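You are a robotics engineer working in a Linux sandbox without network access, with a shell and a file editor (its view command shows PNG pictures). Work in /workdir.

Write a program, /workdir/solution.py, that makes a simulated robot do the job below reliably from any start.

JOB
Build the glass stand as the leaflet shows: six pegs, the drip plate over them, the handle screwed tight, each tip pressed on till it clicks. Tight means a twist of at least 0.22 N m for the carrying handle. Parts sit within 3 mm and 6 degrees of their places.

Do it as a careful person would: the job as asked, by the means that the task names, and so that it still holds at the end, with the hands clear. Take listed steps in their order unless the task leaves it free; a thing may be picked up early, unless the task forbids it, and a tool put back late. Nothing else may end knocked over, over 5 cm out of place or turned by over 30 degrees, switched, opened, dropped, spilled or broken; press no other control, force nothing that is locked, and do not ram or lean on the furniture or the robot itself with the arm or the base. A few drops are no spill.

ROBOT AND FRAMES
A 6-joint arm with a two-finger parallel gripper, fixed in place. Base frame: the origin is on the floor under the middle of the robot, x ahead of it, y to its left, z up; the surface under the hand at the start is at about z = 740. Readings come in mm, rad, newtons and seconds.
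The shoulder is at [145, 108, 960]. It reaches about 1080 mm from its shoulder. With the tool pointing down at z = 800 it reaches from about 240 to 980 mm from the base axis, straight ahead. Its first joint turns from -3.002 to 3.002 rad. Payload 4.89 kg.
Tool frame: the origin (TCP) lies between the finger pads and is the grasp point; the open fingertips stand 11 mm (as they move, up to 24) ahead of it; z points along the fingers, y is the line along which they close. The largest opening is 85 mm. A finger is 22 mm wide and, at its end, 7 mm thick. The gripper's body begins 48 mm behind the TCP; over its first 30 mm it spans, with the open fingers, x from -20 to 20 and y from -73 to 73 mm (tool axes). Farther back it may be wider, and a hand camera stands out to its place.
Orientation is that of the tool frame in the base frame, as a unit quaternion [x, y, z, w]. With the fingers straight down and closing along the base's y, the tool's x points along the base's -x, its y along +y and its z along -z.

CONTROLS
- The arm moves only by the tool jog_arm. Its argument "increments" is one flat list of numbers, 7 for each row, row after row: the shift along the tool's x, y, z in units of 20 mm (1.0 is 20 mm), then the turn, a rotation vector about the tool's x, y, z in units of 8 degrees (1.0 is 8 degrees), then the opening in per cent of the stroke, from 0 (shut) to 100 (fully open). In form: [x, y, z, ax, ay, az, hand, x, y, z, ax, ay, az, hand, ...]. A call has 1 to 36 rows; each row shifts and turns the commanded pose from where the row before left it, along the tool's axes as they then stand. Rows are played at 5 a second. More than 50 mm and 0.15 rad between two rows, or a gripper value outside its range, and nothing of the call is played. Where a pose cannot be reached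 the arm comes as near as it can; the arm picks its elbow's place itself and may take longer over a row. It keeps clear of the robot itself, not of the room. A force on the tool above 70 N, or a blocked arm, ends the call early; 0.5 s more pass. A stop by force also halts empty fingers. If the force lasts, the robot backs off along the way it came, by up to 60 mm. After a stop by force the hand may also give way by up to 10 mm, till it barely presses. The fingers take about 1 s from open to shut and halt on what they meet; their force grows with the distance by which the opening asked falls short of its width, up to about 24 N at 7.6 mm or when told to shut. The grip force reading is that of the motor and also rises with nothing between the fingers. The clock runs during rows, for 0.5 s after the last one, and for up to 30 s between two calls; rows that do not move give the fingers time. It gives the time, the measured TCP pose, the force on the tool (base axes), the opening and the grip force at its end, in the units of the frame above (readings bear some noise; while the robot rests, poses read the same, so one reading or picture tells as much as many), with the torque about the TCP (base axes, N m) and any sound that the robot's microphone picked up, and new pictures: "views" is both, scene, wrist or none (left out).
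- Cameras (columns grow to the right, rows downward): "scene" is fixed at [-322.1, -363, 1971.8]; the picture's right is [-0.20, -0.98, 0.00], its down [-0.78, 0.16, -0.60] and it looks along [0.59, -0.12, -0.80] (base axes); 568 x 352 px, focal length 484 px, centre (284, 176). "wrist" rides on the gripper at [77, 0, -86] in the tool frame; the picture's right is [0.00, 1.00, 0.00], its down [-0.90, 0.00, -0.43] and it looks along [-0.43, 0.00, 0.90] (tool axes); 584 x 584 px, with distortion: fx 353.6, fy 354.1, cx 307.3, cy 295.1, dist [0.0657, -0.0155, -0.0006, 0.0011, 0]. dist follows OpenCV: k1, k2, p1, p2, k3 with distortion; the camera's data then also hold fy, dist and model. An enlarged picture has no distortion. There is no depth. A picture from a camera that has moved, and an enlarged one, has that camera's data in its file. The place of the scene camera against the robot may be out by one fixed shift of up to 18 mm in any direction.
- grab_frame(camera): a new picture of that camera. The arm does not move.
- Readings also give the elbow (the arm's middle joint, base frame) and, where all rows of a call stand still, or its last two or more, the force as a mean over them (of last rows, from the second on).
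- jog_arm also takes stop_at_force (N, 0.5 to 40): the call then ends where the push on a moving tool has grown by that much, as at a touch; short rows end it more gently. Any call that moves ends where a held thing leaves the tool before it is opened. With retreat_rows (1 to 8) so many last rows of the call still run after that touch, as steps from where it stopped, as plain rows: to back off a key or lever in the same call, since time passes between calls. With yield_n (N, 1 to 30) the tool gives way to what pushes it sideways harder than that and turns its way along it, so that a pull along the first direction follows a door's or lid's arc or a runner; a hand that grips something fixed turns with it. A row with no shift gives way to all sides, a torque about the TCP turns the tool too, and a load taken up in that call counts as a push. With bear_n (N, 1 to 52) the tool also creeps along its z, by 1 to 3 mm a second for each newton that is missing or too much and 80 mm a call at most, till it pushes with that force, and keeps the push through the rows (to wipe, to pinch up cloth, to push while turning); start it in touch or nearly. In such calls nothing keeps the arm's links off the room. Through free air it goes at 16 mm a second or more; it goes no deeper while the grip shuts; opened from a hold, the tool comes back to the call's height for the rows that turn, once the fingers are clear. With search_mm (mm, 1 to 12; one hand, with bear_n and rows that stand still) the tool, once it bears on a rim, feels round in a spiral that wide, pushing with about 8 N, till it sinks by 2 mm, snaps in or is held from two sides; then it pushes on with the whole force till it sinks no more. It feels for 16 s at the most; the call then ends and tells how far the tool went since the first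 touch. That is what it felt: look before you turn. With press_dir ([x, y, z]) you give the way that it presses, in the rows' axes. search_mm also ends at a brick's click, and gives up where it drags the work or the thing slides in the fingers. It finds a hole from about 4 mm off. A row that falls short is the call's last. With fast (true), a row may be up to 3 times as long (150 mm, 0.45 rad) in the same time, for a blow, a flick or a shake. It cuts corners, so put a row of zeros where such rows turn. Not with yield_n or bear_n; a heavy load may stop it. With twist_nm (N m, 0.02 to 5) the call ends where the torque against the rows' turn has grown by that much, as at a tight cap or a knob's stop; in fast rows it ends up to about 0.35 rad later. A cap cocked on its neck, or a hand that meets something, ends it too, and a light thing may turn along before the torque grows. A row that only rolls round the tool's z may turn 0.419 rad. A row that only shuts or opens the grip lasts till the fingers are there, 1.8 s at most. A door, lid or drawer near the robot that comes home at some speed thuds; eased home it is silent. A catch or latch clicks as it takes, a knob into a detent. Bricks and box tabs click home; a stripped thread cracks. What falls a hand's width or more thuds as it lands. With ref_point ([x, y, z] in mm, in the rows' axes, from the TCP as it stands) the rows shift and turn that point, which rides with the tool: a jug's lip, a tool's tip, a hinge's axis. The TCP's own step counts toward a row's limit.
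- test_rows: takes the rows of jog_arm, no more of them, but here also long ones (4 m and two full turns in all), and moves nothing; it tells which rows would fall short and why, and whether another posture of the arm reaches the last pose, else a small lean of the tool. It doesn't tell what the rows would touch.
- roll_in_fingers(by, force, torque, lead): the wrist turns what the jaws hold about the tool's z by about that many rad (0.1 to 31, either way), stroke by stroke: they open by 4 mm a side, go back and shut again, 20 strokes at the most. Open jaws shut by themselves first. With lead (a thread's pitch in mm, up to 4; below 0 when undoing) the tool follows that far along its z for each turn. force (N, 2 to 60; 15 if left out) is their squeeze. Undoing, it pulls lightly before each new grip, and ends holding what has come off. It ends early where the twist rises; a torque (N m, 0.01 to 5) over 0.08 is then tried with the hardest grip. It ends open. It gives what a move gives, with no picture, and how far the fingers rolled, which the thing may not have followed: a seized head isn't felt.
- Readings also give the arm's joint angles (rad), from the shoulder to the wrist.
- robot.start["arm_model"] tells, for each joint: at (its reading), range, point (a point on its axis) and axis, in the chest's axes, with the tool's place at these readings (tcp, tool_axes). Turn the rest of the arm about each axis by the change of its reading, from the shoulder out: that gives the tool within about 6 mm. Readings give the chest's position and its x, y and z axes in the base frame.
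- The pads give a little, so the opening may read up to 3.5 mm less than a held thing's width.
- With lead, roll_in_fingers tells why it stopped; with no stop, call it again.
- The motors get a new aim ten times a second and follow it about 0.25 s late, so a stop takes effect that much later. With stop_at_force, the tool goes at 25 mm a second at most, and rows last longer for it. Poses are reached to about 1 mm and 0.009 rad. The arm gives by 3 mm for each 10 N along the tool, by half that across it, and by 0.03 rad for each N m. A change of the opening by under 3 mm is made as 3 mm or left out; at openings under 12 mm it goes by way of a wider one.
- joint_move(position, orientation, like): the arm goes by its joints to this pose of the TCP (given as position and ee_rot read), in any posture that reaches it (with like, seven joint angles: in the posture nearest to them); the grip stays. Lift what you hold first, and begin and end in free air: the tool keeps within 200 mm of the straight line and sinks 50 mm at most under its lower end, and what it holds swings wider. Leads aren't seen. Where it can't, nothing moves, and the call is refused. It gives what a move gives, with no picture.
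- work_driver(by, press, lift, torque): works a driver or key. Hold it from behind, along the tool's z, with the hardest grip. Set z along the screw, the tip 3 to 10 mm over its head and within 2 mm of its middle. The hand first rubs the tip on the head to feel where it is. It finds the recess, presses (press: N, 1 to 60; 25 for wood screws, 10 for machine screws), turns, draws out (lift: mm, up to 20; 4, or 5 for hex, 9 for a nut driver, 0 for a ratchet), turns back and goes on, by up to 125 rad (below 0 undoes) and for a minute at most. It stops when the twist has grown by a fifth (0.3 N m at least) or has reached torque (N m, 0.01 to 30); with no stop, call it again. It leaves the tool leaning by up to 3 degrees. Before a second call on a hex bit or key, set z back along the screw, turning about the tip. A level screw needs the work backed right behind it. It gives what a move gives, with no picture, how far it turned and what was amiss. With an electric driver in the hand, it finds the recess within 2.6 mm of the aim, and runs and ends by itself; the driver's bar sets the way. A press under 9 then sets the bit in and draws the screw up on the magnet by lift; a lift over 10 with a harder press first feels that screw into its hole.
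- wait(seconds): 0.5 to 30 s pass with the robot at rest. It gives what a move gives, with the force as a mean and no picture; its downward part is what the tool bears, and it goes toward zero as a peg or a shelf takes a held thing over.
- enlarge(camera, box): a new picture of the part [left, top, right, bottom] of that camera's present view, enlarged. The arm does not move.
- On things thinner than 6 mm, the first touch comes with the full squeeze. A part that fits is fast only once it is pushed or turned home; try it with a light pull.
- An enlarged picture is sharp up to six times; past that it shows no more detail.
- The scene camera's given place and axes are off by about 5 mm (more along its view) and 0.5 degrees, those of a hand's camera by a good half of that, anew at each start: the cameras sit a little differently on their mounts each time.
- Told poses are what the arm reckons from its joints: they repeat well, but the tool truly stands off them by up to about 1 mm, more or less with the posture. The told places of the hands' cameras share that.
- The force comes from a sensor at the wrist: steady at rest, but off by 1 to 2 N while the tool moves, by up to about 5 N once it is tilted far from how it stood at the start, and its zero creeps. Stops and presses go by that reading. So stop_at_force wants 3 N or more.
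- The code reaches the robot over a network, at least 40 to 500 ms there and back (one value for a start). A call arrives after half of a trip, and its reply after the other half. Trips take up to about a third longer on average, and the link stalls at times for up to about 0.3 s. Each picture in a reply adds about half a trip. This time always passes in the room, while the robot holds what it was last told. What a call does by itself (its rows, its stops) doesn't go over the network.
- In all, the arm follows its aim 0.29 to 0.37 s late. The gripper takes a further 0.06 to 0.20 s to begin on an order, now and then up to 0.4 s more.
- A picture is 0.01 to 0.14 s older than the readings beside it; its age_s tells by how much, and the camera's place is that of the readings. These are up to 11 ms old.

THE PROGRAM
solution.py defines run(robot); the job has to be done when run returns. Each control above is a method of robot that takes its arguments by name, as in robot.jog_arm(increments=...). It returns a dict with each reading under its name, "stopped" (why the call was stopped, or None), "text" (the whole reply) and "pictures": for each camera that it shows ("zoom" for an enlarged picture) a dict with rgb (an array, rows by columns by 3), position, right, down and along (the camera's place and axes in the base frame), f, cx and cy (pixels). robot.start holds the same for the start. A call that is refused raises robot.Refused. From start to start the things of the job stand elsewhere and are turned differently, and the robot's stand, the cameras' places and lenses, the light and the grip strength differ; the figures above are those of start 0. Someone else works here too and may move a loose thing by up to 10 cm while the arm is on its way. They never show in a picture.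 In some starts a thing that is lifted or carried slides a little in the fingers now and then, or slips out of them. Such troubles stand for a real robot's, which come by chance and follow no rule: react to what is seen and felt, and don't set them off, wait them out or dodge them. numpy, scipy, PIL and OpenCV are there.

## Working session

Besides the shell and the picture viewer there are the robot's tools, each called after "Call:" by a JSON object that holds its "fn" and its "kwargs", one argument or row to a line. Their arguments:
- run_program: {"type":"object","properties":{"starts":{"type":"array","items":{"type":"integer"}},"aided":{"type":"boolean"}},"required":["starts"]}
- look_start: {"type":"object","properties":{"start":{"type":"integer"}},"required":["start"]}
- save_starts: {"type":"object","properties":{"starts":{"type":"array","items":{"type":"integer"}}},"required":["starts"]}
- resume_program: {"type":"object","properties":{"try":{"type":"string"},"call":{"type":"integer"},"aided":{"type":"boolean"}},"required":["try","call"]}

Start 0 reads:
clock: 0.0
position: [448.4, -135.6, 1000.9]
ee_rot: [-0.001, 1.0, 0.0, 0.001]
contact_force: [0.0, 0.0, 0.0]
wrist_torque: [0.0, 0.0, 0.0]
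grip_width: 85.1
gripper_force: 0.1
joint angles: [-0.668, -0.188, 0.0, 2.11, 1.923, 1.571, -0.668]
elbow: [2.2, 55.0, 1376.9]
chest position: [-0.1, 0.1, 959.9]
chest axes: [[1.0, 0.0004, 0.0], [-0.0004, 1.0, 0.0], [0.0, 0.0, 1.0]]
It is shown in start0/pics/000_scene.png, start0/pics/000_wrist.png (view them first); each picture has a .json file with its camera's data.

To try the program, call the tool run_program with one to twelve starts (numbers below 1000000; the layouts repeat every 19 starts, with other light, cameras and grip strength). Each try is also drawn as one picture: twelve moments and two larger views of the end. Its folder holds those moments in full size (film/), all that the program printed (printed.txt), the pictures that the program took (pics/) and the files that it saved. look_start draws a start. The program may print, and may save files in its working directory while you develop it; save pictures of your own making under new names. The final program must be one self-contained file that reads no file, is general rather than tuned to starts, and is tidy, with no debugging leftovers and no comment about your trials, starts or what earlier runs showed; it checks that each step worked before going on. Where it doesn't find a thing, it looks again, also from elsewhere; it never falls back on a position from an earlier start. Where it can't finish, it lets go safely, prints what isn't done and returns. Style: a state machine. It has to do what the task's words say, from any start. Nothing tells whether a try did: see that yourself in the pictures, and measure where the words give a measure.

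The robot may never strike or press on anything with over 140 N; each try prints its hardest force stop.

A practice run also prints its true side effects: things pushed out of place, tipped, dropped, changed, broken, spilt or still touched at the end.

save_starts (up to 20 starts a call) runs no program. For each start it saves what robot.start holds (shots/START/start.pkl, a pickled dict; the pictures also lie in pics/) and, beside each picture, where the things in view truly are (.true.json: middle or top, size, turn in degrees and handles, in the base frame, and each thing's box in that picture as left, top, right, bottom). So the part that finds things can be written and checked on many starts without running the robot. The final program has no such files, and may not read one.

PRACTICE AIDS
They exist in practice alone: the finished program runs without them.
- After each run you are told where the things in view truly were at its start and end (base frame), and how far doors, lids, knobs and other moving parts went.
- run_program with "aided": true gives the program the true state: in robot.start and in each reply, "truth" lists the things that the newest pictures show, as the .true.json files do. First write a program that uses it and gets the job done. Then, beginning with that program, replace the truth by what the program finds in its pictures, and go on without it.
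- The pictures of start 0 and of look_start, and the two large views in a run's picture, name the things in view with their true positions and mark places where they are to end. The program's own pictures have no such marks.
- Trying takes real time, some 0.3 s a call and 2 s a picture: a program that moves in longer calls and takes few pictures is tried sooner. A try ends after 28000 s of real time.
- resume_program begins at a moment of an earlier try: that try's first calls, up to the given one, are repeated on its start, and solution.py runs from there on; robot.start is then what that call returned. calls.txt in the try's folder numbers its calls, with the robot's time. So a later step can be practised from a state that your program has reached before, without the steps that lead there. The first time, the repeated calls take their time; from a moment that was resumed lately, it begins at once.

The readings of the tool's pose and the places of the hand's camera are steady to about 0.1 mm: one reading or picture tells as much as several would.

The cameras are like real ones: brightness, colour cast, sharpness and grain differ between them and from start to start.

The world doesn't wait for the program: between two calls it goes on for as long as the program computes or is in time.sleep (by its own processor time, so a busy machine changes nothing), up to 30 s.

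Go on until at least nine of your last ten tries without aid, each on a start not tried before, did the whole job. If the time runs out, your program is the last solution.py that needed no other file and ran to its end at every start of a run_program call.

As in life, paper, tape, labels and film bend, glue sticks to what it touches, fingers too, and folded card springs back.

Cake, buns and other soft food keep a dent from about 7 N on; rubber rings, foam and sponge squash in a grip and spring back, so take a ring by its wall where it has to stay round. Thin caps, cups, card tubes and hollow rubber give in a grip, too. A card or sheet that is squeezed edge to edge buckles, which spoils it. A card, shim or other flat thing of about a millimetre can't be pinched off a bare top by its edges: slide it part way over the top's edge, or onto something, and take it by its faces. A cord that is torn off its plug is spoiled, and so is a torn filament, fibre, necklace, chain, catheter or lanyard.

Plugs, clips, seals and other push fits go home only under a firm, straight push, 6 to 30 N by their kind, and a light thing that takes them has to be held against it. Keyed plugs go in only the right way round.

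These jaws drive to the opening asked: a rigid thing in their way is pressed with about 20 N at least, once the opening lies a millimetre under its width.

```bash
cd /workdir; ls -laR . | head -50; cat start0/pics/*.json; nproc; free -g; python3 -V; python3 -c "import cv2, scipy, numpy; print(cv2.__version__, scipy.__version__, numpy.__version__)"
```

```text
.:
total 16
drwxr-xr-x  4 agent agent 4096 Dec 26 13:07 .
drwxr-xr-x 22 root  root  4096 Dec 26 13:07 ..
drwxr-xr-x  2 agent agent 4096 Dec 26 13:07 pics
drwxr-xr-x  3 agent agent 4096 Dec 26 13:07 start0

./pics:
total 8
drwxr-xr-x 2 agent agent 4096 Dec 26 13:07 .
drwxr-xr-x 4 agent agent 4096 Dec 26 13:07 ..

./start0:
total 12
drwxr-xr-x 3 agent agent 4096 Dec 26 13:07 .
drwxr-xr-x 4 agent agent 4096 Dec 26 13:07 ..
drwxr-xr-x 2 agent agent 4096 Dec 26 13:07 pics

./start0/pics:
total 716
drwxr-xr-x 2 agent agent   4096 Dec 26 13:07 .
drwxr-xr-x 3 agent agent   4096 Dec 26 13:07 ..
-rw-r--r-- 1 agent agent    199 Jan  1  1970 000_scene.json
-rw-r--r-- 1 agent agent 334833 Jan  1  1970 000_scene.png
-rw-r--r-- 1 agent agent    273 Jan  1  1970 000_wrist.json
-rw-r--r-- 1 agent agent 378787 Jan  1  1970 000_wrist.png
{"position": [-322.1, -363.0, 1971.8], "right": [-0.2008, -0.9796, 0.0], "down": [-0.7817, 0.1603, -0.6027], "along": [0.5905, -0.1211, -0.7979], "f": 483.6, "cx": 284.0, "cy": 176.0, "age_s": 0.048}{"position": [371.2, -135.3, 1086.8], "right": [-0.0002, 1.0, 0.0003], "down": [0.9017, 0.0001, 0.4324], "along": [0.4324, 0.0003, -0.9017], "f": 353.6, "cx": 307.3, "cy": 295.1, "fy": 354.1, "dist": [0.0657, -0.0155, -0.0006, 0.0011, 0], "model": "radial", "age_s": 0.031}2
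               total        used        free      shared  buff/cache   available
Mem:               3           0           3           0           0           3
Swap:              0           0           0
Python 3.13.15
4.12.0 1.16.1 2.3.5
```

View /workdir/start0/pics/000_scene.png

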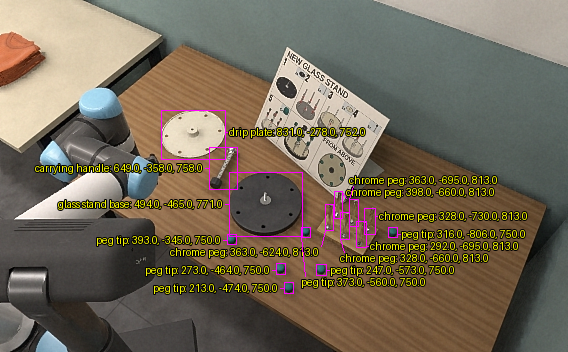

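View /workdir/start0/pics/000_wrist.png

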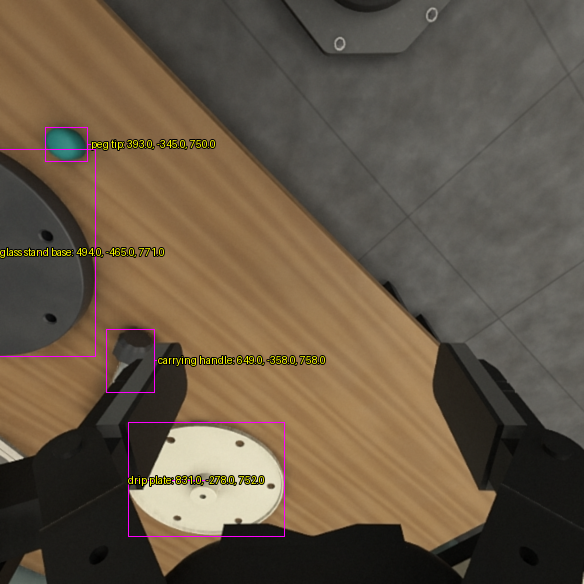

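Call:
{"fn": "save_starts", "kwargs": {
  "starts": [0,1,2,3,4,5,6,7,8,9,10,11,12,13,14,15,16,17,18]
}}

```text
shots/0: start.pkl, pics/000_scene.true.json, pics/000_wrist.true.json
shots/1: start.pkl, pics/000_scene.true.json, pics/000_wrist.true.json
shots/2: start.pkl, pics/000_scene.true.json, pics/000_wrist.true.json
shots/3: start.pkl, pics/000_scene.true.json, pics/000_wrist.true.json
shots/4: start.pkl, pics/000_scene.true.json, pics/000_wrist.true.json
shots/5: start.pkl, pics/000_scene.true.json, pics/000_wrist.true.json
shots/6: start.pkl, pics/000_scene.true.json, pics/000_wrist.true.json
shots/7: start.pkl, pics/000_scene.true.json, pics/000_wrist.true.json
shots/8: start.pkl, pics/000_scene.true.json, pics/000_wrist.true.json
shots/9: start.pkl, pics/000_scene.true.json, pics/000_wrist.true.json
shots/10: start.pkl, pics/000_scene.true.json, pics/000_wrist.true.json
shots/11: start.pkl, pics/000_scene.true.json, pics/000_wrist.true.json
shots/12: start.pkl, pics/000_scene.true.json, pics/000_wrist.true.json
shots/13: start.pkl, pics/000_scene.true.json, pics/000_wrist.true.json
shots/14: start.pkl, pics/000_scene.true.json, pics/000_wrist.true.json
shots/15: start.pkl, pics/000_scene.true.json, pics/000_wrist.true.json
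shots/16: start.pkl, pics/000_scene.true.json, pics/000_wrist.true.json
shots/17: start.pkl, pics/000_scene.true.json, pics/000_wrist.true.json
shots/18: start.pkl, pics/000_scene.true.json, pics/000_wrist.true.json
```

Call:
{"fn": "look_start", "kwargs": {
  "start": 1
}}

```text
clock: 0.0
position: [632.3, -122.5, 1020.8]
ee_rot: [-0.001, 1.0, 0.0, 0.0]
contact_force: [0.0, 0.0, 0.0]
wrist_torque: [0.0, 0.0, 0.0]
grip_width: 85.1
gripper_force: 0.2
joint angles: [-0.442, 0.223, 0.0, 1.637, 1.861, 1.571, -0.443]
elbow: [147.9, -33.9, 1374.0]
chest position: [0.1, 0.1, 960.0]
chest axes: [[1.0, 0.0004, 0.0], [-0.0004, 1.0, 0.0], [0.0, 0.0, 1.0]]
pictures: runs/002_start1/pics/000_scene.png, runs/002_start1/pics/000_wrist.png
```

```bash
cd /workdir; ls -R shots/0 runs; cat shots/0/pics/000_scene.true.json; echo; cat shots/0/pics/000_wrist.true.json; python3 -c "
import pickle
d=pickle.load(open('shots/0/start.pkl','rb'))
for k,v in d.items():
    if k=='pictures':
        for c,p in v.items(): print(c,{a:(b if a!='rgb' else b.shape) for a,b in p.items()})
    else: print(k,repr(v))
"
```

```text
runs:
002_start1

runs/002_start1:
pics

runs/002_start1/pics:
000_scene.json
000_scene.png
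000_wrist.json
000_wrist.png

shots/0:
pics
start.pkl

shots/0/pics:
000_scene.json
000_scene.png
000_scene.true.json
000_wrist.json
000_wrist.png
000_wrist.true.json
{"time_s": 0.0, "things": [{"name": "chrome peg", "centre": [363.0, -624.0, 813.0], "size": [18.0, 18.0, 137.0], "yaw": -135.0, "tilt": 0, "foot_top_z": [745.0, 882.0], "box": [325, 204, 333, 230]}, {"name": "chrome peg", "centre": [328.0, -660.0, 813.0], "size": [18.0, 18.0, 137.0], "yaw": -135.0, "tilt": 0, "foot_top_z": [745.0, 882.0], "box": [340, 212, 349, 239]}, {"name": "chrome peg", "centre": [292.0, -695.0, 813.0], "size": [18.0, 18.0, 137.0], "yaw": -135.0, "tilt": 0, "foot_top_z": [745.0, 882.0], "box": [356, 221, 366, 247]}, {"name": "chrome peg", "centre": [398.0, -660.0, 813.0], "size": [18.0, 18.0, 137.0], "yaw": -135.0, "tilt": 0, "foot_top_z": [745.0, 882.0], "box": [334, 191, 342, 218]}, {"name": "chrome peg", "centre": [363.0, -695.0, 813.0], "size": [18.0, 18.0, 137.0], "yaw": -135.0, "tilt": 0, "foot_top_z": [745.0, 882.0], "box": [349, 199, 358, 226]}, {"name": "chrome peg", "centre": [328.0, -730.0, 813.0], "size": [18.0, 18.0, 137.0], "yaw": -135.0, "tilt": 0, "foot_top_z": [745.0, 882.0], "box": [364, 208, 375, 234]}, {"name": "drip plate", "centre": [831.0, -278.0, 752.0], "size": [216.0, 216.0, 24.0], "yaw": -35.0, "tilt": 0, "foot_top_z": [740.0, 764.0], "box": [161, 110, 225, 159]}, {"name": "carrying handle", "centre": [649.0, -358.0, 758.0], "size": [36.0, 36.0, 151.0], "yaw": -30.0, "tilt": 90, "foot_top_z": [739.0, 776.0], "box": [209, 147, 237, 189]}, {"name": "peg tip", "centre": [273.0, -464.0, 750.0], "size": [25.0, 25.0, 21.0], "yaw": -64.0, "tilt": 0, "foot_top_z": [740.0, 761.0], "box": [276, 263, 285, 274]}, {"name": "peg tip", "centre": [247.0, -573.0, 750.0], "size":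 [25.0, 25.0, 21.0], "yaw": 100.0, "tilt": 0, "foot_top_z": [740.0, 761.0], "box": [316, 264, 326, 275]}, {"name": "peg tip", "centre": [373.0, -560.0, 750.0], "size": [25.0, 25.0, 21.0], "yaw": 111.0, "tilt": 0, "foot_top_z": [740.0, 761.0], "box": [301, 227, 310, 237]}, {"name": "peg tip", "centre": [393.0, -345.0, 750.0], "size": [25.0, 25.0, 21.0], "yaw": -33.0, "tilt": 0, "foot_top_z": [740.0, 761.0], "box": [227, 234, 236, 244]}, {"name": "peg tip", "centre": [316.0, -806.0, 750.0], "size": [25.0, 25.0, 21.0], "yaw": -97.0, "tilt": 0, "foot_top_z": [740.0, 761.0], "box": [388, 227, 397, 237]}, {"name": "peg tip", "centre": [213.0, -474.0, 750.0], "size": [25.0, 25.0, 21.0], "yaw": -151.0, "tilt": 0, "foot_top_z": [740.0, 761.0], "box": [284, 282, 293, 293]}, {"name": "glass stand base", "centre": [494.0, -465.0, 771.0], "size": [220.0, 220.0, 62.0], "yaw": -135.0, "tilt": 0, "foot_top_z": [740.0, 802.0], "box": [229, 172, 302, 236]}]}
{"time_s": 0.0, "things": [{"name": "chrome peg", "centre": [363.0, -624.0, 813.0], "size": [18.0, 18.0, 137.0], "yaw": -135.0, "tilt": 0, "foot_top_z": [745.0, 882.0]}, {"name": "chrome peg", "centre": [328.0, -660.0, 813.0], "size": [18.0, 18.0, 137.0], "yaw": -135.0, "tilt": 0, "foot_top_z": [745.0, 882.0]}, {"name": "chrome peg", "centre": [292.0, -695.0, 813.0], "size": [18.0, 18.0, 137.0], "yaw": -135.0, "tilt": 0, "foot_top_z": [745.0, 882.0]}, {"name": "chrome peg", "centre": [398.0, -660.0, 813.0], "size": [18.0, 18.0, 137.0], "yaw": -135.0, "tilt": 0, "foot_top_z": [745.0, 882.0]}, {"name": "chrome peg", "centre": [363.0, -695.0, 813.0], "size": [18.0, 18.0, 137.0], "yaw": -135.0, "tilt": 0, "foot_top_z": [745.0, 882.0]}, {"name": "chrome peg", "centre": [328.0, -730.0, 813.0], "size": [18.0, 18.0, 137.0], "yaw": -135.0, "tilt":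 0, "foot_top_z": [745.0, 882.0]}, {"name": "drip plate", "centre": [831.0, -278.0, 752.0], "size": [216.0, 216.0, 24.0], "yaw": -35.0, "tilt": 0, "foot_top_z": [740.0, 764.0], "box": [128, 422, 284, 536]}, {"name": "carrying handle", "centre": [649.0, -358.0, 758.0], "size": [36.0, 36.0, 151.0], "yaw": -30.0, "tilt": 90, "foot_top_z": [739.0, 776.0], "box": [106, 329, 154, 392]}, {"name": "peg tip", "centre": [273.0, -464.0, 750.0], "size": [25.0, 25.0, 21.0], "yaw": -64.0, "tilt": 0, "foot_top_z": [740.0, 761.0]}, {"name": "peg tip", "centre": [247.0, -573.0, 750.0], "size": [25.0, 25.0, 21.0], "yaw": 100.0, "tilt": 0, "foot_top_z": [740.0, 761.0]}, {"name": "peg tip", "centre": [373.0, -560.0, 750.0], "size": [25.0, 25.0, 21.0], "yaw": 111.0, "tilt": 0, "foot_top_z": [740.0, 761.0]}, {"name": "peg tip", "centre": [393.0, -345.0, 750.0], "size": [25.0, 25.0, 21.0], "yaw": -33.0, "tilt": 0, "foot_top_z": [740.0, 761.0], "box": [45, 127, 87, 161]}, {"name": "peg tip", "centre": [316.0, -806.0, 750.0], "size": [25.0, 25.0, 21.0], "yaw": -97.0, "tilt": 0, "foot_top_z": [740.0, 761.0]}, {"name": "peg tip", "centre": [213.0, -474.0, 750.0], "size": [25.0, 25.0, 21.0], "yaw": -151.0, "tilt": 0, "foot_top_z": [740.0, 761.0]}, {"name": "glass stand base", "centre": [494.0, -465.0, 771.0], "size": [220.0, 220.0, 62.0], "yaw": -135.0, "tilt": 0, "foot_top_z": [740.0, 802.0], "box": [-4, 149, 95, 356]}]}stopped None
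text 'clock: 0.0\nposition: [448.4, -135.6, 1000.9]\nee_rot: [-0.001, 1.0, 0.0, 0.001]\ncontact_force: [0.0, 0.0, 0.0]\nwrist_torque: [0.0, 0.0, 0.0]\ngrip_width: 85.1\ngripper_force: 0.1\njoint angles: [-0.668, -0.188, 0.0, 2.11, 1.923, 1.571, -0.668]\nelbow: [2.2, 55.0, 1376.9]\nchest position: [-0.1, 0.1, 959.9]\nchest axes: [[1.0, 0.0004, 0.0], [-0.0004, 1.0, 0.0], [0.0, 0.0, 1.0]]'
clock 0.0
position [448.4, -135.6, 1000.9]
ee_rot [-0.001, 1.0, 0.0, 0.001]
contact_force [0.0, 0.0, 0.0]
wrist_torque [0.0, 0.0, 0.0]
grip_width 85.1
gripper_force 0.1
joint angles [-0.668, -0.188, 0.0, 2.11, 1.923, 1.571, -0.668]
elbow [2.2, 55.0, 1376.9]
chest position [-0.1, 0.1, 959.9]
chest axes [[1.0, 0.0004, 0.0], [-0.0004, 1.0, 0.0], [0.0, 0.0, 1.0]]
scene {'position': array([-322.1, -363. , 1971.8]), 'right': array([-0.2008, -0.9796,  0.    ]), 'down': array([-0.7817,  0.1603, -0.6027]), 'along': array([ 0.5905, -0.1211, -0.7979]), 'f': 483.6, 'cx': 284.0, 'cy': 176.0, 'age_s': 0.048, 'rgb': (352, 568, 3)}
wrist {'position': array([ 371.2, -135.3, 1086.8]), 'right': array([-2.e-04,  1.e+00,  3.e-04]), 'down': array([9.017e-01, 1.000e-04, 4.324e-01]), 'along': array([ 4.324e-01,  3.000e-04, -9.017e-01]), 'f': 353.6, 'cx': 307.3, 'cy': 295.1, 'fy': 354.1, 'dist': array([ 0.0657, -0.0155, -0.0006,  0.0011,  0.    ]), 'model': 'radial', 'age_s': 0.031, 'rgb': (584, 584, 3)}
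arm_model {'at': [-0.66811, -0.18832, 0.0, 2.10975, 1.92265, 1.57062, -0.66898], 'range': [[-2.96706, 2.96706], [-1.65806, 1.95477], [0.0, 0.0], [0.03491, 2.86234], [-1.15192, 4.76475], [-2.96706, 2.96706], [-3.05433, 3.05433]], 'point': [[60.0, 0.0, 0.0], [145.5, 108.3, 0.0], [145.5, 108.3, 0.0], [1.9, 54.8, 417.5], [290.9, -173.3, 282.8], [369.6, -73.6, 282.8], [448.2, -135.6, 182.9]], 'axis': [[0.0, 0.0, 1.0], [0.6195, 0.785, 0.0], [0.0, 0.0, 0.0], [0.6195, 0.785, 0.0], [-0.6195, -0.785, 0.0], [-0.785, 0.6195, -0.0012], [0.001, -0.0006, -1.0]], 'slides': [False, False, False, False, False, False, False], 'tcp': [448.3, -135.7, 40.9], 'tool_axes': [[-1.0, -0.001, -0.001], [-0.001, 1.0, -0.0006], [0.001, -0.0006, -1.0]]}
```

View /workdir/runs/002_start1/pics/000_scene.png

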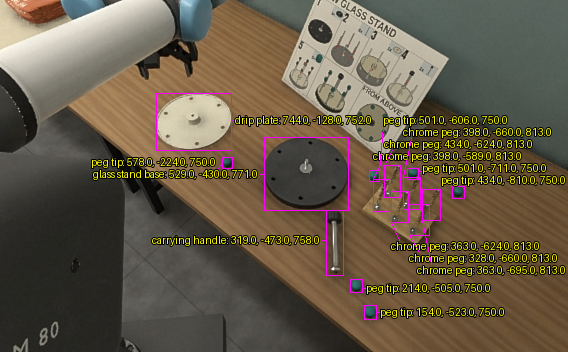

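```bash
cd /workdir; cat > montage.py <<'E'
import cv2, numpy as np, sys
def montage(files, cols, out, scale=1.0):
    ims=[cv2.imread(f) if isinstance(f,str) else f for f in files]
    h=max(i.shape[0] for i in ims); w=max(i.shape[1] for i in ims)
    rows=(len(ims)+cols-1)//cols
    M=np.zeros((rows*h,cols*w,3),np.uint8)
    for k,i in enumerate(ims):
        M[k//cols*h:k//cols*h+i.shape[0],k%cols*w:k%cols*w+i.shape[1]]=i
    if scale!=1: M=cv2.resize(M,None,fx=scale,fy=scale,interpolation=cv2.INTER_AREA if scale<1 else cv2.INTER_CUBIC)
    cv2.imwrite(out,M)
if __name__=='__main__':
    montage(sys.argv[4:],int(sys.argv[2]),sys.argv[1],float(sys.argv[3]))
E
python3 montage.py m1.png 3 1 shots/{0..8}/pics/000_scene.png; python3 montage.py m2.png 3 1 shots/{9..18}/pics/000_scene.png
python3 - <<'E'
import json,pickle
for s in range(19):
    t=json.load(open(f'/workdir/shots/{s}/pics/000_scene.true.json'))['things']
    d=pickle.load(open(f'/workdir/shots/{s}/start.pkl','rb'))
    print(s,d['position'],d['chest position'],d['pictures']['scene']['position'],d['pictures']['scene']['f'],d['pictures']['scene']['rgb'].shape,d['pictures']['wrist']['f'])
    for n in ['glass stand base','drip plate','carrying handle']:
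        for x in t:
            if x['name']==n: print('   ',n,x['centre'],x['size'],x['yaw'],x['tilt'],x['foot_top_z'])
    print('    pegs',[x['centre'][:2] for x in t if x['name']=='chrome peg'],[(x['size'],x['foot_top_z']) for x in t if x['name']=='chrome peg'][:1])
    print('    tips',[x['centre'][:2] for x in t if x['name']=='peg tip'],set((tuple(x['size']),x['tilt']) for x in t if x['name']=='peg tip'), set(x['name'] for x in t)-{'glass stand base','drip plate','carrying handle','chrome peg','peg tip'})
E
```

```text
0 [448.4, -135.6, 1000.9] [-0.1, 0.1, 959.9] [-322.1 -363.  1971.8] 483.6 (352, 568, 3) 353.6
    glass stand base [494.0, -465.0, 771.0] [220.0, 220.0, 62.0] -135.0 0 [740.0, 802.0]
    drip plate [831.0, -278.0, 752.0] [216.0, 216.0, 24.0] -35.0 0 [740.0, 764.0]
    carrying handle [649.0, -358.0, 758.0] [36.0, 36.0, 151.0] -30.0 90 [739.0, 776.0]
    pegs [[363.0, -624.0], [328.0, -660.0], [292.0, -695.0], [398.0, -660.0], [363.0, -695.0], [328.0, -730.0]] [([18.0, 18.0, 137.0], [745.0, 882.0])]
    tips [[273.0, -464.0], [247.0, -573.0], [373.0, -560.0], [393.0, -345.0], [316.0, -806.0], [213.0, -474.0]] {((25.0, 25.0, 21.0), 0)} set()
1 [632.3, -122.5, 1020.8] [0.1, 0.1, 960.0] [ -96.5 -318.8 1645.2] 411.0 (352, 568, 3) 353.6
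    glass stand base [529.0, -430.0, 771.0] [220.0, 220.0, 62.0] -135.0 0 [740.0, 802.0]
    drip plate [744.0, -128.0, 752.0] [216.0, 216.0, 24.0] -173.0 0 [740.0, 764.0]
    carrying handle [319.0, -473.0, 758.0] [36.0, 36.0, 151.0] 172.0 90 [739.0, 776.0]
    pegs [[398.0, -589.0], [363.0, -624.0], [328.0, -660.0], [434.0, -624.0], [398.0, -660.0], [363.0, -695.0]] [([18.0, 18.0, 137.0], [745.0, 882.0])]
    tips [[434.0, -810.0], [578.0, -224.0], [501.0, -606.0], [214.0, -505.0], [154.0, -523.0], [501.0, -711.0]] {((25.0, 25.0, 21.0), 0)} set()
2 [67.8, -539.0, 1063.1] [0.1, 0.1, 960.0] [ 743.3  312.3 1401.3] 436.7 (352, 568, 3) 353.6
    drip plate [748.0, -276.0, 752.0] [216.0, 216.0, 24.0] 139.0 0 [740.0, 764.0]
    carrying handle [457.0, -274.0, 752.0] [36.0, 36.0, 151.0] -133.0 84 [723.0, 782.0]
    pegs [[434.0, -624.0], [398.0, -660.0], [363.0, -695.0], [469.0, -660.0], [434.0, -695.0], [398.0, -730.0]] [([18.0, 18.0, 137.0], [745.0, 882.0])]
    tips [[425.0, -350.0], [296.0, -515.0], [302.0, -575.0], [353.0, -530.0], [424.0, -546.0], [265.0, -658.0]] {((25.0, 25.0, 21.0), 0)} set()
3 [199.1, -482.2, 1064.8] [0.2, -0.1, 960.0] [ 807.8  547.9 1837.2] 483.6 (352, 568, 3) 353.6
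    drip plate [862.0, -249.0, 752.0] [216.0, 216.0, 24.0] 86.0 0 [740.0, 764.0]
    carrying handle [737.0, -409.0, 758.0] [36.0, 36.0, 151.0] 131.0 90 [739.0, 776.0]
    pegs [[433.0, -624.0], [398.0, -660.0], [363.0, -695.0], [469.0, -660.0], [433.0, -695.0], [398.0, -730.0]] [([18.0, 18.0, 137.0], [745.0, 882.0])]
    tips [[590.0, -654.0], [392.0, -564.0], [540.0, -287.0], [272.0, -748.0], [329.0, -617.0], [293.0, -455.0]] {((25.0, 25.0, 21.0), 0)} set()
4 [209.3, -398.6, 1008.0] [-0.1, 0.0, 960.1] [ 973.3  202.  1413.7] 395.7 (352, 568, 3) 353.6
    glass stand base [529.0, -501.0, 771.0] [220.0, 220.0, 62.0] -135.0 0 [740.0, 802.0]
    drip plate [728.0, -286.0, 752.0] [216.0, 216.0, 24.0] 96.0 0 [740.0, 764.0]
    carrying handle [344.0, -419.0, 758.0] [36.0, 36.0, 151.0] -169.0 90 [739.0, 776.0]
    pegs [[398.0, -660.0], [363.0, -695.0], [327.0, -730.0], [433.0, -695.0], [398.0, -730.0], [363.0, -766.0]] [([18.0, 18.0, 137.0], [745.0, 882.0])]
    tips [[230.0, -676.0], [328.0, -510.0], [563.0, -667.0], [227.0, -569.0], [312.0, -644.0], [394.0, -869.0]] {((25.0, 25.0, 21.0), 0)} set()
5 [403.9, -296.1, 1012.6] [0.0, 0.0, 960.0] [ -20.8 -677.9 1590.2] 343.6 (352, 568, 3) 353.6
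    glass stand base [564.0, -465.0, 771.0] [220.0, 220.0, 62.0] -135.0 0 [740.0, 802.0]
    drip plate [729.0, -203.0, 752.0] [216.0, 216.0, 24.0] 37.0 0 [740.0, 764.0]
    carrying handle [434.0, -401.0, 758.0] [36.0, 36.0, 151.0] -136.0 90 [739.0, 776.0]
    pegs [[434.0, -624.0], [398.0, -660.0], [363.0, -695.0], [469.0, -660.0], [434.0, -695.0], [398.0, -730.0]] [([18.0, 18.0, 137.0], [745.0, 882.0])]
    tips [[185.0, -617.0], [529.0, -274.0], [318.0, -515.0], [417.0, -790.0], [326.0, -416.0], [244.0, -482.0]] {((25.0, 25.0, 21.0), 0)} set()
6 [428.6, -203.4, 1050.4] [-0.1, 0.0, 960.0] [-376.4 -470.2 1836.7] 483.6 (352, 568, 3) 353.6
    drip plate [791.0, -268.0, 752.0] [216.0, 216.0, 24.0] -173.0 0 [740.0, 764.0]
    carrying handle [560.0, -371.0, 758.0] [36.0, 36.0, 151.0] -44.0 90 [739.0, 776.0]
    pegs [[363.0, -695.0], [328.0, -730.0], [292.0, -766.0], [398.0, -730.0], [363.0, -766.0], [328.0, -801.0]] [([18.0, 18.0, 137.0], [745.0, 882.0])]
    tips [[454.0, -374.0], [335.0, -615.0], [276.0, -655.0], [472.0, -723.0], [577.0, -665.0], [187.0, -660.0]] {((25.0, 25.0, 21.0), 0)} set()
7 [97.1, -476.6, 1052.7] [-0.1, -0.0, 960.0] [ 624.1  414.2 1435.1] 473.1 (352, 568, 3) 353.6
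    drip plate [760.0, -218.0, 752.0] [216.0, 216.0, 24.0] -48.0 0 [740.0, 764.0]
    carrying handle [410.0, -246.0, 752.0] [36.0, 36.0, 151.0] 50.0 84 [722.0, 782.0]
    pegs [[398.0, -589.0], [363.0, -624.0], [328.0, -660.0], [434.0, -624.0], [398.0, -660.0], [363.0, -695.0]] [([18.0, 18.0, 137.0], [745.0, 882.0])]
    tips [[253.0, -410.0], [139.0, -576.0], [172.0, -716.0], [370.0, -378.0], [315.0, -404.0], [462.0, -575.0]] {((25.0, 25.0, 21.0), 0)} set()
8 [208.5, -508.4, 1065.4] [-0.1, 0.1, 960.0] [-365.  -445.3 1410.6] 407.9 (352, 568, 3) 353.6
    glass stand base [458.0, -359.0, 771.0] [220.0, 220.0, 62.0] -135.0 0 [740.0, 802.0]
    drip plate [610.0, -76.0, 752.0] [216.0, 216.0, 24.0] -155.0 0 [740.0, 764.0]
    carrying handle [371.0, -207.0, 758.0] [36.0, 36.0, 151.0] -1.0 90 [739.0, 776.0]
    pegs [[327.0, -518.0], [292.0, -554.0], [257.0, -589.0], [363.0, -554.0], [327.0, -589.0], [292.0, -624.0]] [([18.0, 18.0, 137.0], [745.0, 882.0])]
    tips [[70.0, -588.0], [340.0, -683.0], [300.0, -288.0], [333.0, -446.0], [264.0, -336.0], [293.0, -402.0]] {((25.0, 25.0, 21.0), 0)} set()
9 [604.0, -195.6, 1066.7] [-0.1, -0.1, 959.9] [-187.3 -517.2 1500.7] 477.0 (352, 568, 3) 353.6
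    glass stand base [564.0, -394.0, 771.0] [220.0, 220.0, 62.0] -135.0 0 [740.0, 802.0]
    drip plate [664.0, -128.0, 752.0] [216.0, 216.0, 24.0] -120.0 0 [740.0, 764.0]
    carrying handle [366.0, -280.0, 758.0] [36.0, 36.0, 151.0] -152.0 90 [739.0, 776.0]
    pegs [[434.0, -553.0], [398.0, -589.0], [363.0, -624.0], [469.0, -589.0], [434.0, -624.0], [398.0, -660.0]] [([18.0, 18.0, 137.0], [745.0, 882.0])]
    tips [[243.0, -456.0], [383.0, -718.0], [439.0, -794.0], [413.0, -339.0], [383.0, -409.0], [332.0, -535.0]] {((25.0, 25.0, 21.0), 0)} set()
10 [602.6, -19.6, 1005.2] [-0.1, -0.1, 960.0] [ 801.1   26.4 1646. ] 387.9 (352, 568, 3) 353.6
    drip plate [796.0, -284.0, 752.0] [216.0, 216.0, 24.0] -46.0 0 [740.0, 764.0]
    carrying handle [604.0, -185.0, 758.0] [36.0, 36.0, 151.0] -87.0 90 [739.0, 776.0]
    pegs [[433.0, -624.0], [398.0, -660.0], [363.0, -695.0], [469.0, -660.0], [433.0, -695.0], [398.0, -730.0]] [([18.0, 18.0, 137.0], [745.0, 882.0])]
    tips [[528.0, -727.0], [384.0, -572.0], [361.0, -482.0], [271.0, -631.0], [425.0, -377.0], [171.0, -592.0]] {((25.0, 25.0, 21.0), 0)} set()
11 [551.1, 102.3, 985.2] [0.0, 0.2, 959.9] [-119.2 -453.6 1959.9] 483.6 (352, 568, 3) 353.6
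    drip plate [862.0, -132.0, 752.0] [216.0, 216.0, 24.0] 64.0 0 [740.0, 764.0]
    carrying handle [537.0, -212.0, 758.0] [36.0, 36.0, 151.0] -5.0 90 [739.0, 776.0]
    pegs [[469.0, -518.0], [434.0, -553.0], [398.0, -589.0], [504.0, -553.0], [469.0, -589.0], [434.0, -624.0]] [([18.0, 18.0, 137.0], [745.0, 882.0])]
    tips [[413.0, -333.0], [550.0, -530.0], [592.0, -638.0], [410.0, -251.0], [689.0, -484.0], [530.0, -714.0]] {((25.0, 25.0, 21.0), 0)} set()
12 [380.0, -428.4, 1024.7] [-0.1, 0.0, 959.9] [ 724.3  280.7 1524.2] 387.2 (352, 568, 3) 353.6
    glass stand base [494.0, -394.0, 771.0] [220.0, 220.0, 62.0] -135.0 0 [740.0, 802.0]
    drip plate [653.0, -159.0, 752.0] [216.0, 216.0, 24.0] -147.0 0 [740.0, 764.0]
    carrying handle [278.0, -466.0, 758.0] [36.0, 36.0, 151.0] 80.0 90 [739.0, 776.0]
    pegs [[363.0, -554.0], [328.0, -589.0], [292.0, -624.0], [398.0, -589.0], [363.0, -624.0], [328.0, -660.0]] [([18.0, 18.0, 137.0], [745.0, 882.0])]
    tips [[443.0, -710.0], [371.0, -247.0], [211.0, -549.0], [151.0, -515.0], [168.0, -401.0], [324.0, -325.0]] {((25.0, 25.0, 21.0), 0)} {'leaflet'}
13 [273.6, -345.7, 1040.5] [0.2, 0.2, 960.1] [ 888.2  357.3 1435.8] 357.1 (352, 568, 3) 353.6
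    glass stand base [494.0, -395.0, 771.0] [220.0, 220.0, 62.0] -135.0 0 [740.0, 802.0]
    drip plate [716.0, -102.0, 752.0] [216.0, 216.0, 24.0] -179.0 0 [740.0, 764.0]
    carrying handle [563.0, -239.0, 815.0] [36.0, 36.0, 151.0] -143.0 0 [740.0, 891.0]
    pegs [[363.0, -554.0], [327.0, -589.0], [292.0, -624.0], [398.0, -589.0], [363.0, -624.0], [327.0, -660.0]] [([18.0, 18.0, 137.0], [745.0, 882.0])]
    tips [[450.0, -181.0], [217.0, -670.0], [325.0, -262.0], [155.0, -527.0], [291.0, -417.0], [161.0, -594.0]] {((25.0, 25.0, 21.0), 0)} set()
14 [355.2, -248.9, 1086.4] [0.0, -0.1, 960.1] [-151.1 -425.6 1448.1] 427.6 (352, 568, 3) 353.6
    glass stand base [564.0, -394.0, 771.0] [220.0, 220.0, 62.0] -135.0 0 [740.0, 802.0]
    drip plate [783.0, -129.0, 752.0] [216.0, 216.0, 24.0] -50.0 0 [740.0, 764.0]
    carrying handle [696.0, -282.0, 758.0] [36.0, 36.0, 151.0] 107.0 90 [739.0, 776.0]
    pegs [[434.0, -553.0], [398.0, -589.0], [363.0, -624.0], [469.0, -589.0], [434.0, -624.0], [398.0, -660.0]] [([18.0, 18.0, 137.0], [745.0, 882.0])]
    tips [[233.0, -513.0], [317.0, -471.0], [303.0, -364.0], [548.0, -595.0], [394.0, -276.0], [282.0, -418.0]] {((25.0, 25.0, 21.0), 0)} set()
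15 [367.8, -387.3, 1063.6] [0.1, 0.1, 960.2] [ 943.   305.4 1930.4] 475.8 (352, 568, 3) 353.6
    glass stand base [564.0, -465.0, 771.0] [220.0, 220.0, 62.0] -135.0 0 [740.0, 802.0]
    drip plate [775.0, -157.0, 752.0] [216.0, 216.0, 24.0] 126.0 0 [740.0, 764.0]
    carrying handle [515.0, -266.0, 758.0] [36.0, 36.0, 151.0] 87.0 90 [739.0, 776.0]
    pegs [[434.0, -624.0], [398.0, -660.0], [363.0, -695.0], [469.0, -660.0], [434.0, -695.0], [398.0, -730.0]] [([18.0, 18.0, 137.0], [745.0, 882.0])]
    tips [[218.0, -656.0], [346.0, -417.0], [262.0, -554.0], [607.0, -640.0], [501.0, -728.0], [279.0, -674.0]] {((25.0, 25.0, 21.0), 0)} set()
16 [115.1, -540.9, 988.5] [0.1, -0.1, 960.0] [ 674.3  480.7 1391.9] 430.7 (352, 568, 3) 353.6
    drip plate [745.0, -101.0, 752.0] [216.0, 216.0, 24.0] 148.0 0 [740.0, 764.0]
    carrying handle [459.0, -207.0, 758.0] [36.0, 36.0, 151.0] 86.0 90 [739.0, 776.0]
    pegs [[434.0, -553.0], [398.0, -589.0], [363.0, -624.0], [469.0, -589.0], [434.0, -624.0], [398.0, -660.0]] [([18.0, 18.0, 137.0], [745.0, 882.0])]
    tips [[420.0, -725.0], [228.0, -447.0], [689.0, -511.0], [368.0, -397.0], [428.0, -492.0], [492.0, -702.0]] {((25.0, 25.0, 21.0), 0)} set()
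17 [394.6, -351.4, 985.9] [0.1, 0.1, 960.0] [ 937.4  114.3 1646.6] 356.3 (352, 568, 3) 353.6
    glass stand base [600.0, -430.0, 771.0] [220.0, 220.0, 62.0] -135.0 0 [740.0, 802.0]
    drip plate [870.0, -203.0, 752.0] [216.0, 216.0, 24.0] -128.0 0 [740.0, 764.0]
    carrying handle [392.0, -332.0, 758.0] [36.0, 36.0, 151.0] 23.0 90 [739.0, 776.0]
    pegs [[469.0, -589.0], [434.0, -624.0], [398.0, -660.0], [504.0, -624.0], [469.0, -660.0], [434.0, -695.0]] [([18.0, 18.0, 137.0], [745.0, 882.0])]
    tips [[218.0, -643.0], [448.0, -493.0], [590.0, -651.0], [621.0, -245.0], [323.0, -556.0], [250.0, -480.0]] {((25.0, 25.0, 21.0), 0)} set()
18 [185.8, -420.6, 1074.3] [-0.1, 0.0, 960.1] [ 523.   317.8 1520.2] 425.3 (352, 568, 3) 353.6
    glass stand base [458.0, -430.0, 771.0] [220.0, 220.0, 62.0] -135.0 0 [740.0, 802.0]
    drip plate [722.0, -214.0, 752.0] [216.0, 216.0, 24.0] 57.0 0 [740.0, 764.0]
    carrying handle [550.0, -152.0, 758.0] [36.0, 36.0, 151.0] 48.0 90 [739.0, 776.0]
    pegs [[328.0, -589.0], [292.0, -624.0], [257.0, -660.0], [363.0, -624.0], [328.0, -660.0], [292.0, -695.0]] [([18.0, 18.0, 137.0], [745.0, 882.0])]
    tips [[423.0, -252.0], [401.0, -777.0], [431.0, -734.0], [165.0, -741.0], [69.0, -522.0], [151.0, -659.0]] {((25.0, 25.0, 21.0), 0)} set()
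```

View /workdir/m1.png

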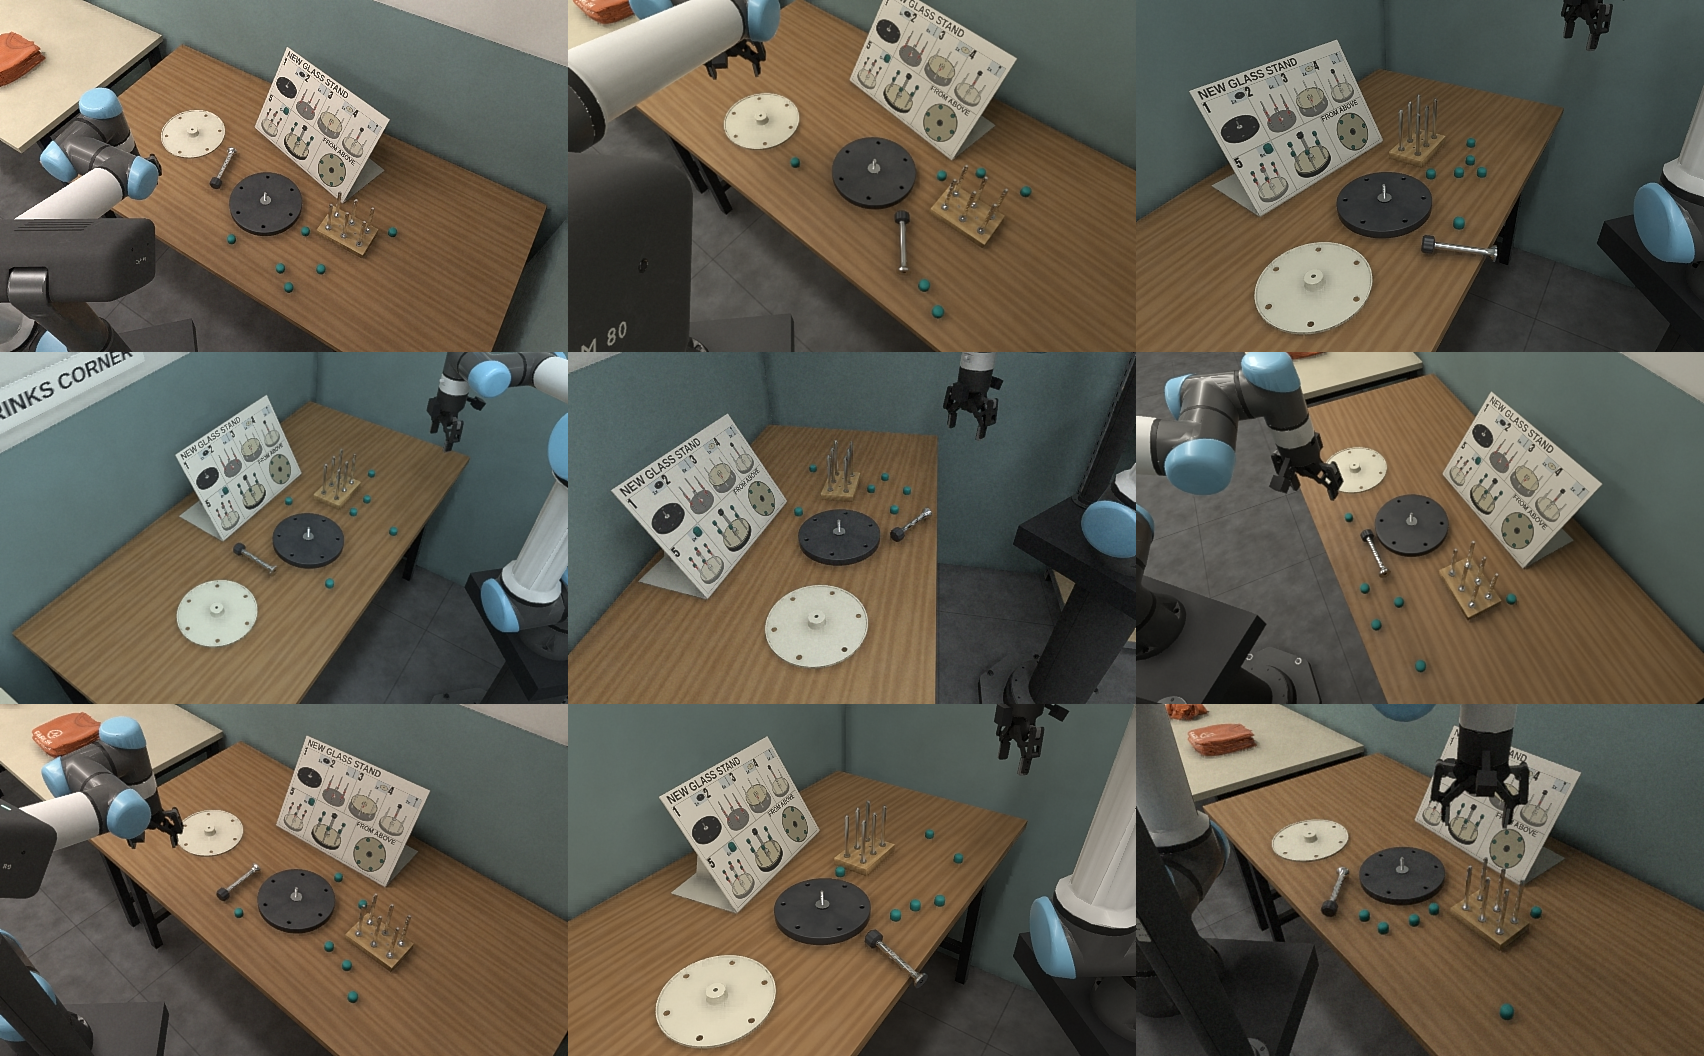

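View /workdir/m2.png

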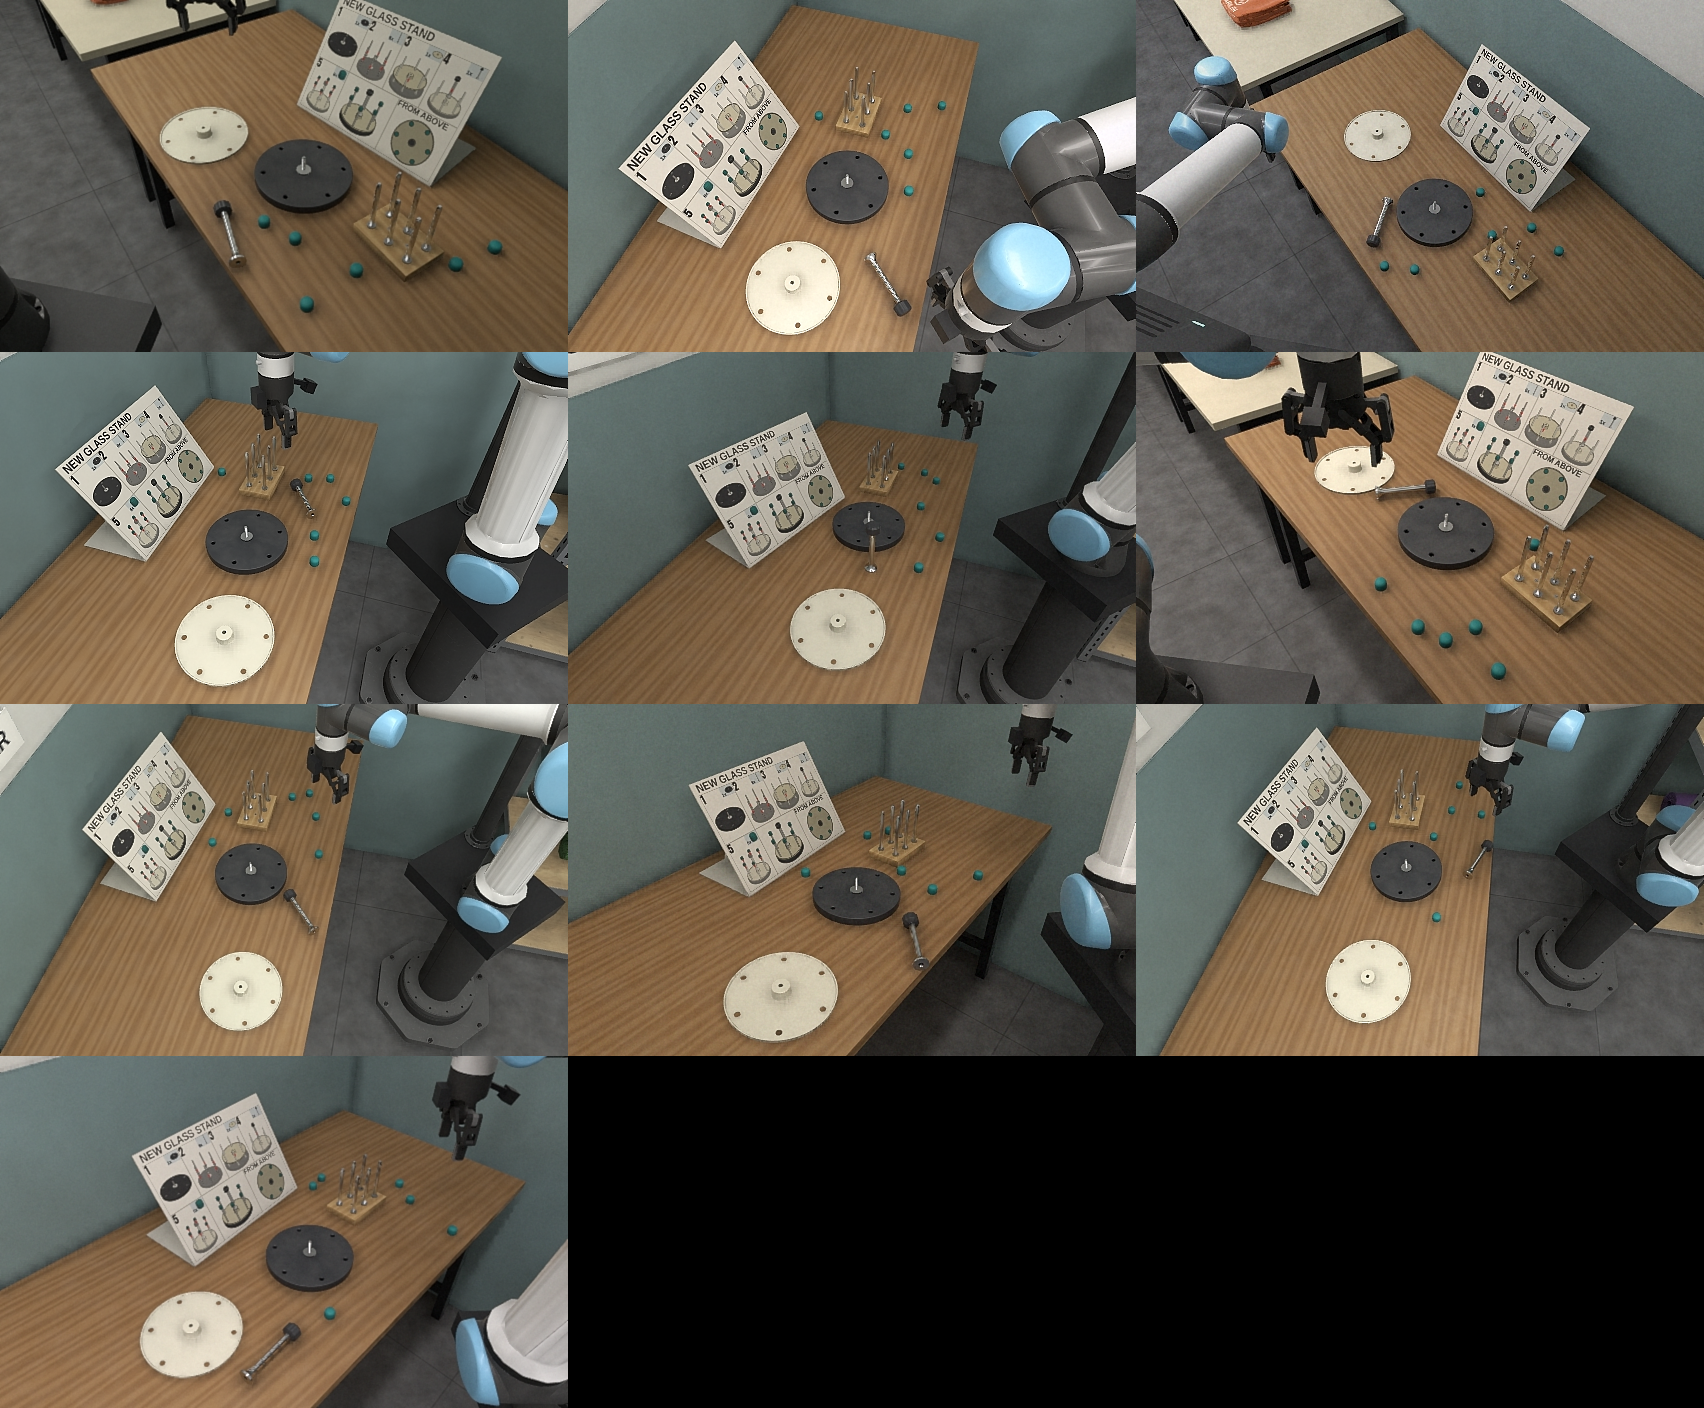

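```bash
cd /workdir; cat > lib0.py <<'E'
import numpy as np, cv2, math, time, pickle, os
from scipy.spatial.transform import Rotation as Rot
def down(yaw):
    c,s=math.cos(yaw),math.sin(yaw)
    return np.array([[-c,-s,0],[-s,c,0],[0,0,-1.0]])
class Arm:
    def __init__(s,robot):
        s.r=robot; s.take(robot.start); s.g=100; s.n=0
    def take(s,o):
        s.o=o; s.p=np.array(o['position'],float); s.R=Rot.from_quat(o['ee_rot']).as_matrix(); return o
    def rows(s,p,R,g,step=40,ang=0.14,p0=None,R0=None):
        p0=s.p if p0 is None else p0; R0=s.R if R0 is None else R0
        rv=Rot.from_matrix(R0.T@R).as_rotvec(); d=np.asarray(p,float)-p0
        n=max(1,int(math.ceil(max(np.linalg.norm(d)/step,np.linalg.norm(rv)/ang))))
        out=[]
        for i in range(n):
            Ri=R0@Rot.from_rotvec(rv*i/n).as_matrix()
            out.append(list(Ri.T@d/n/20)+list(rv/n/math.radians(8))+[g])
        return out
    def jog(s,rows,**k):
        for i in range(0,len(rows),36):
            o=s.take(s.r.jog_arm(increments=[float(x) for r in rows[i:i+36] for x in r],**k))
        return o
    def go(s,p,R=None,g=None,step=40,ang=0.14,hold=0,**k):
        if g is not None: s.g=g
        return s.jog(s.rows(p,s.R if R is None else R,s.g,step,ang)+[[0]*6+[s.g]]*hold,**k)
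    def snap(s,name,cam='wrist',box=None):
        o=s.r.grab_frame(camera=cam) if box is None else s.r.enlarge(camera=cam,box=box)
        pic=o['pictures']['zoom' if box is not None else cam]
        pickle.dump(dict(pic=pic,p=s.p,R=s.R,truth=o.get('truth')),open(name+'.pkl','wb'))
        cv2.imwrite(name+'.png',pic['rgb'][...,::-1]); return o
E
cat lib0.py > solution.py; cat >> solution.py <<'E'
def run(robot):
    print(os.getcwd(), os.path.exists('/workdir/lib0.py'))
    print(robot.start.keys()); print(robot.start['truth'])
    a=Arm(robot)
    o=a.snap('leaf_s','scene',[50,30,250,220]); print(o.keys(), o['text'], {k:(v if k!='rgb' else v.shape) for k,v in o['pictures']['zoom'].items()})
    a.snap('pegs_s','scene',[245,85,335,175])
    a.snap('base_s','scene',[195,160,305,250])
    a.snap('handle_s','scene',[275,200,375,280])
    a.snap('plate_s','scene',[110,230,250,345])
    R=down(math.radians(-45))
    o=a.go([450,-350,1050],R); print(o['text'])
    a.snap('w0')
    o=a.go([564,-465,950],R); print(o['text'])
    a.snap('w1')
    o=a.go([564,-465,1000],R@Rot.from_euler('y',-35,degrees=True).as_matrix()); print(o['text'])
    o=a.snap('w2'); print(o['truth'])
    o=a.snap('w2z','wrist',[150,150,450,450]); print(o['text'], {k:(v if k!='rgb' else v.shape) for k,v in o['pictures']['zoom'].items()})
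    o=a.go([400,-660,980],R); print(o['text'])
    a.snap('w3')
E
```

```text
(no output)
```

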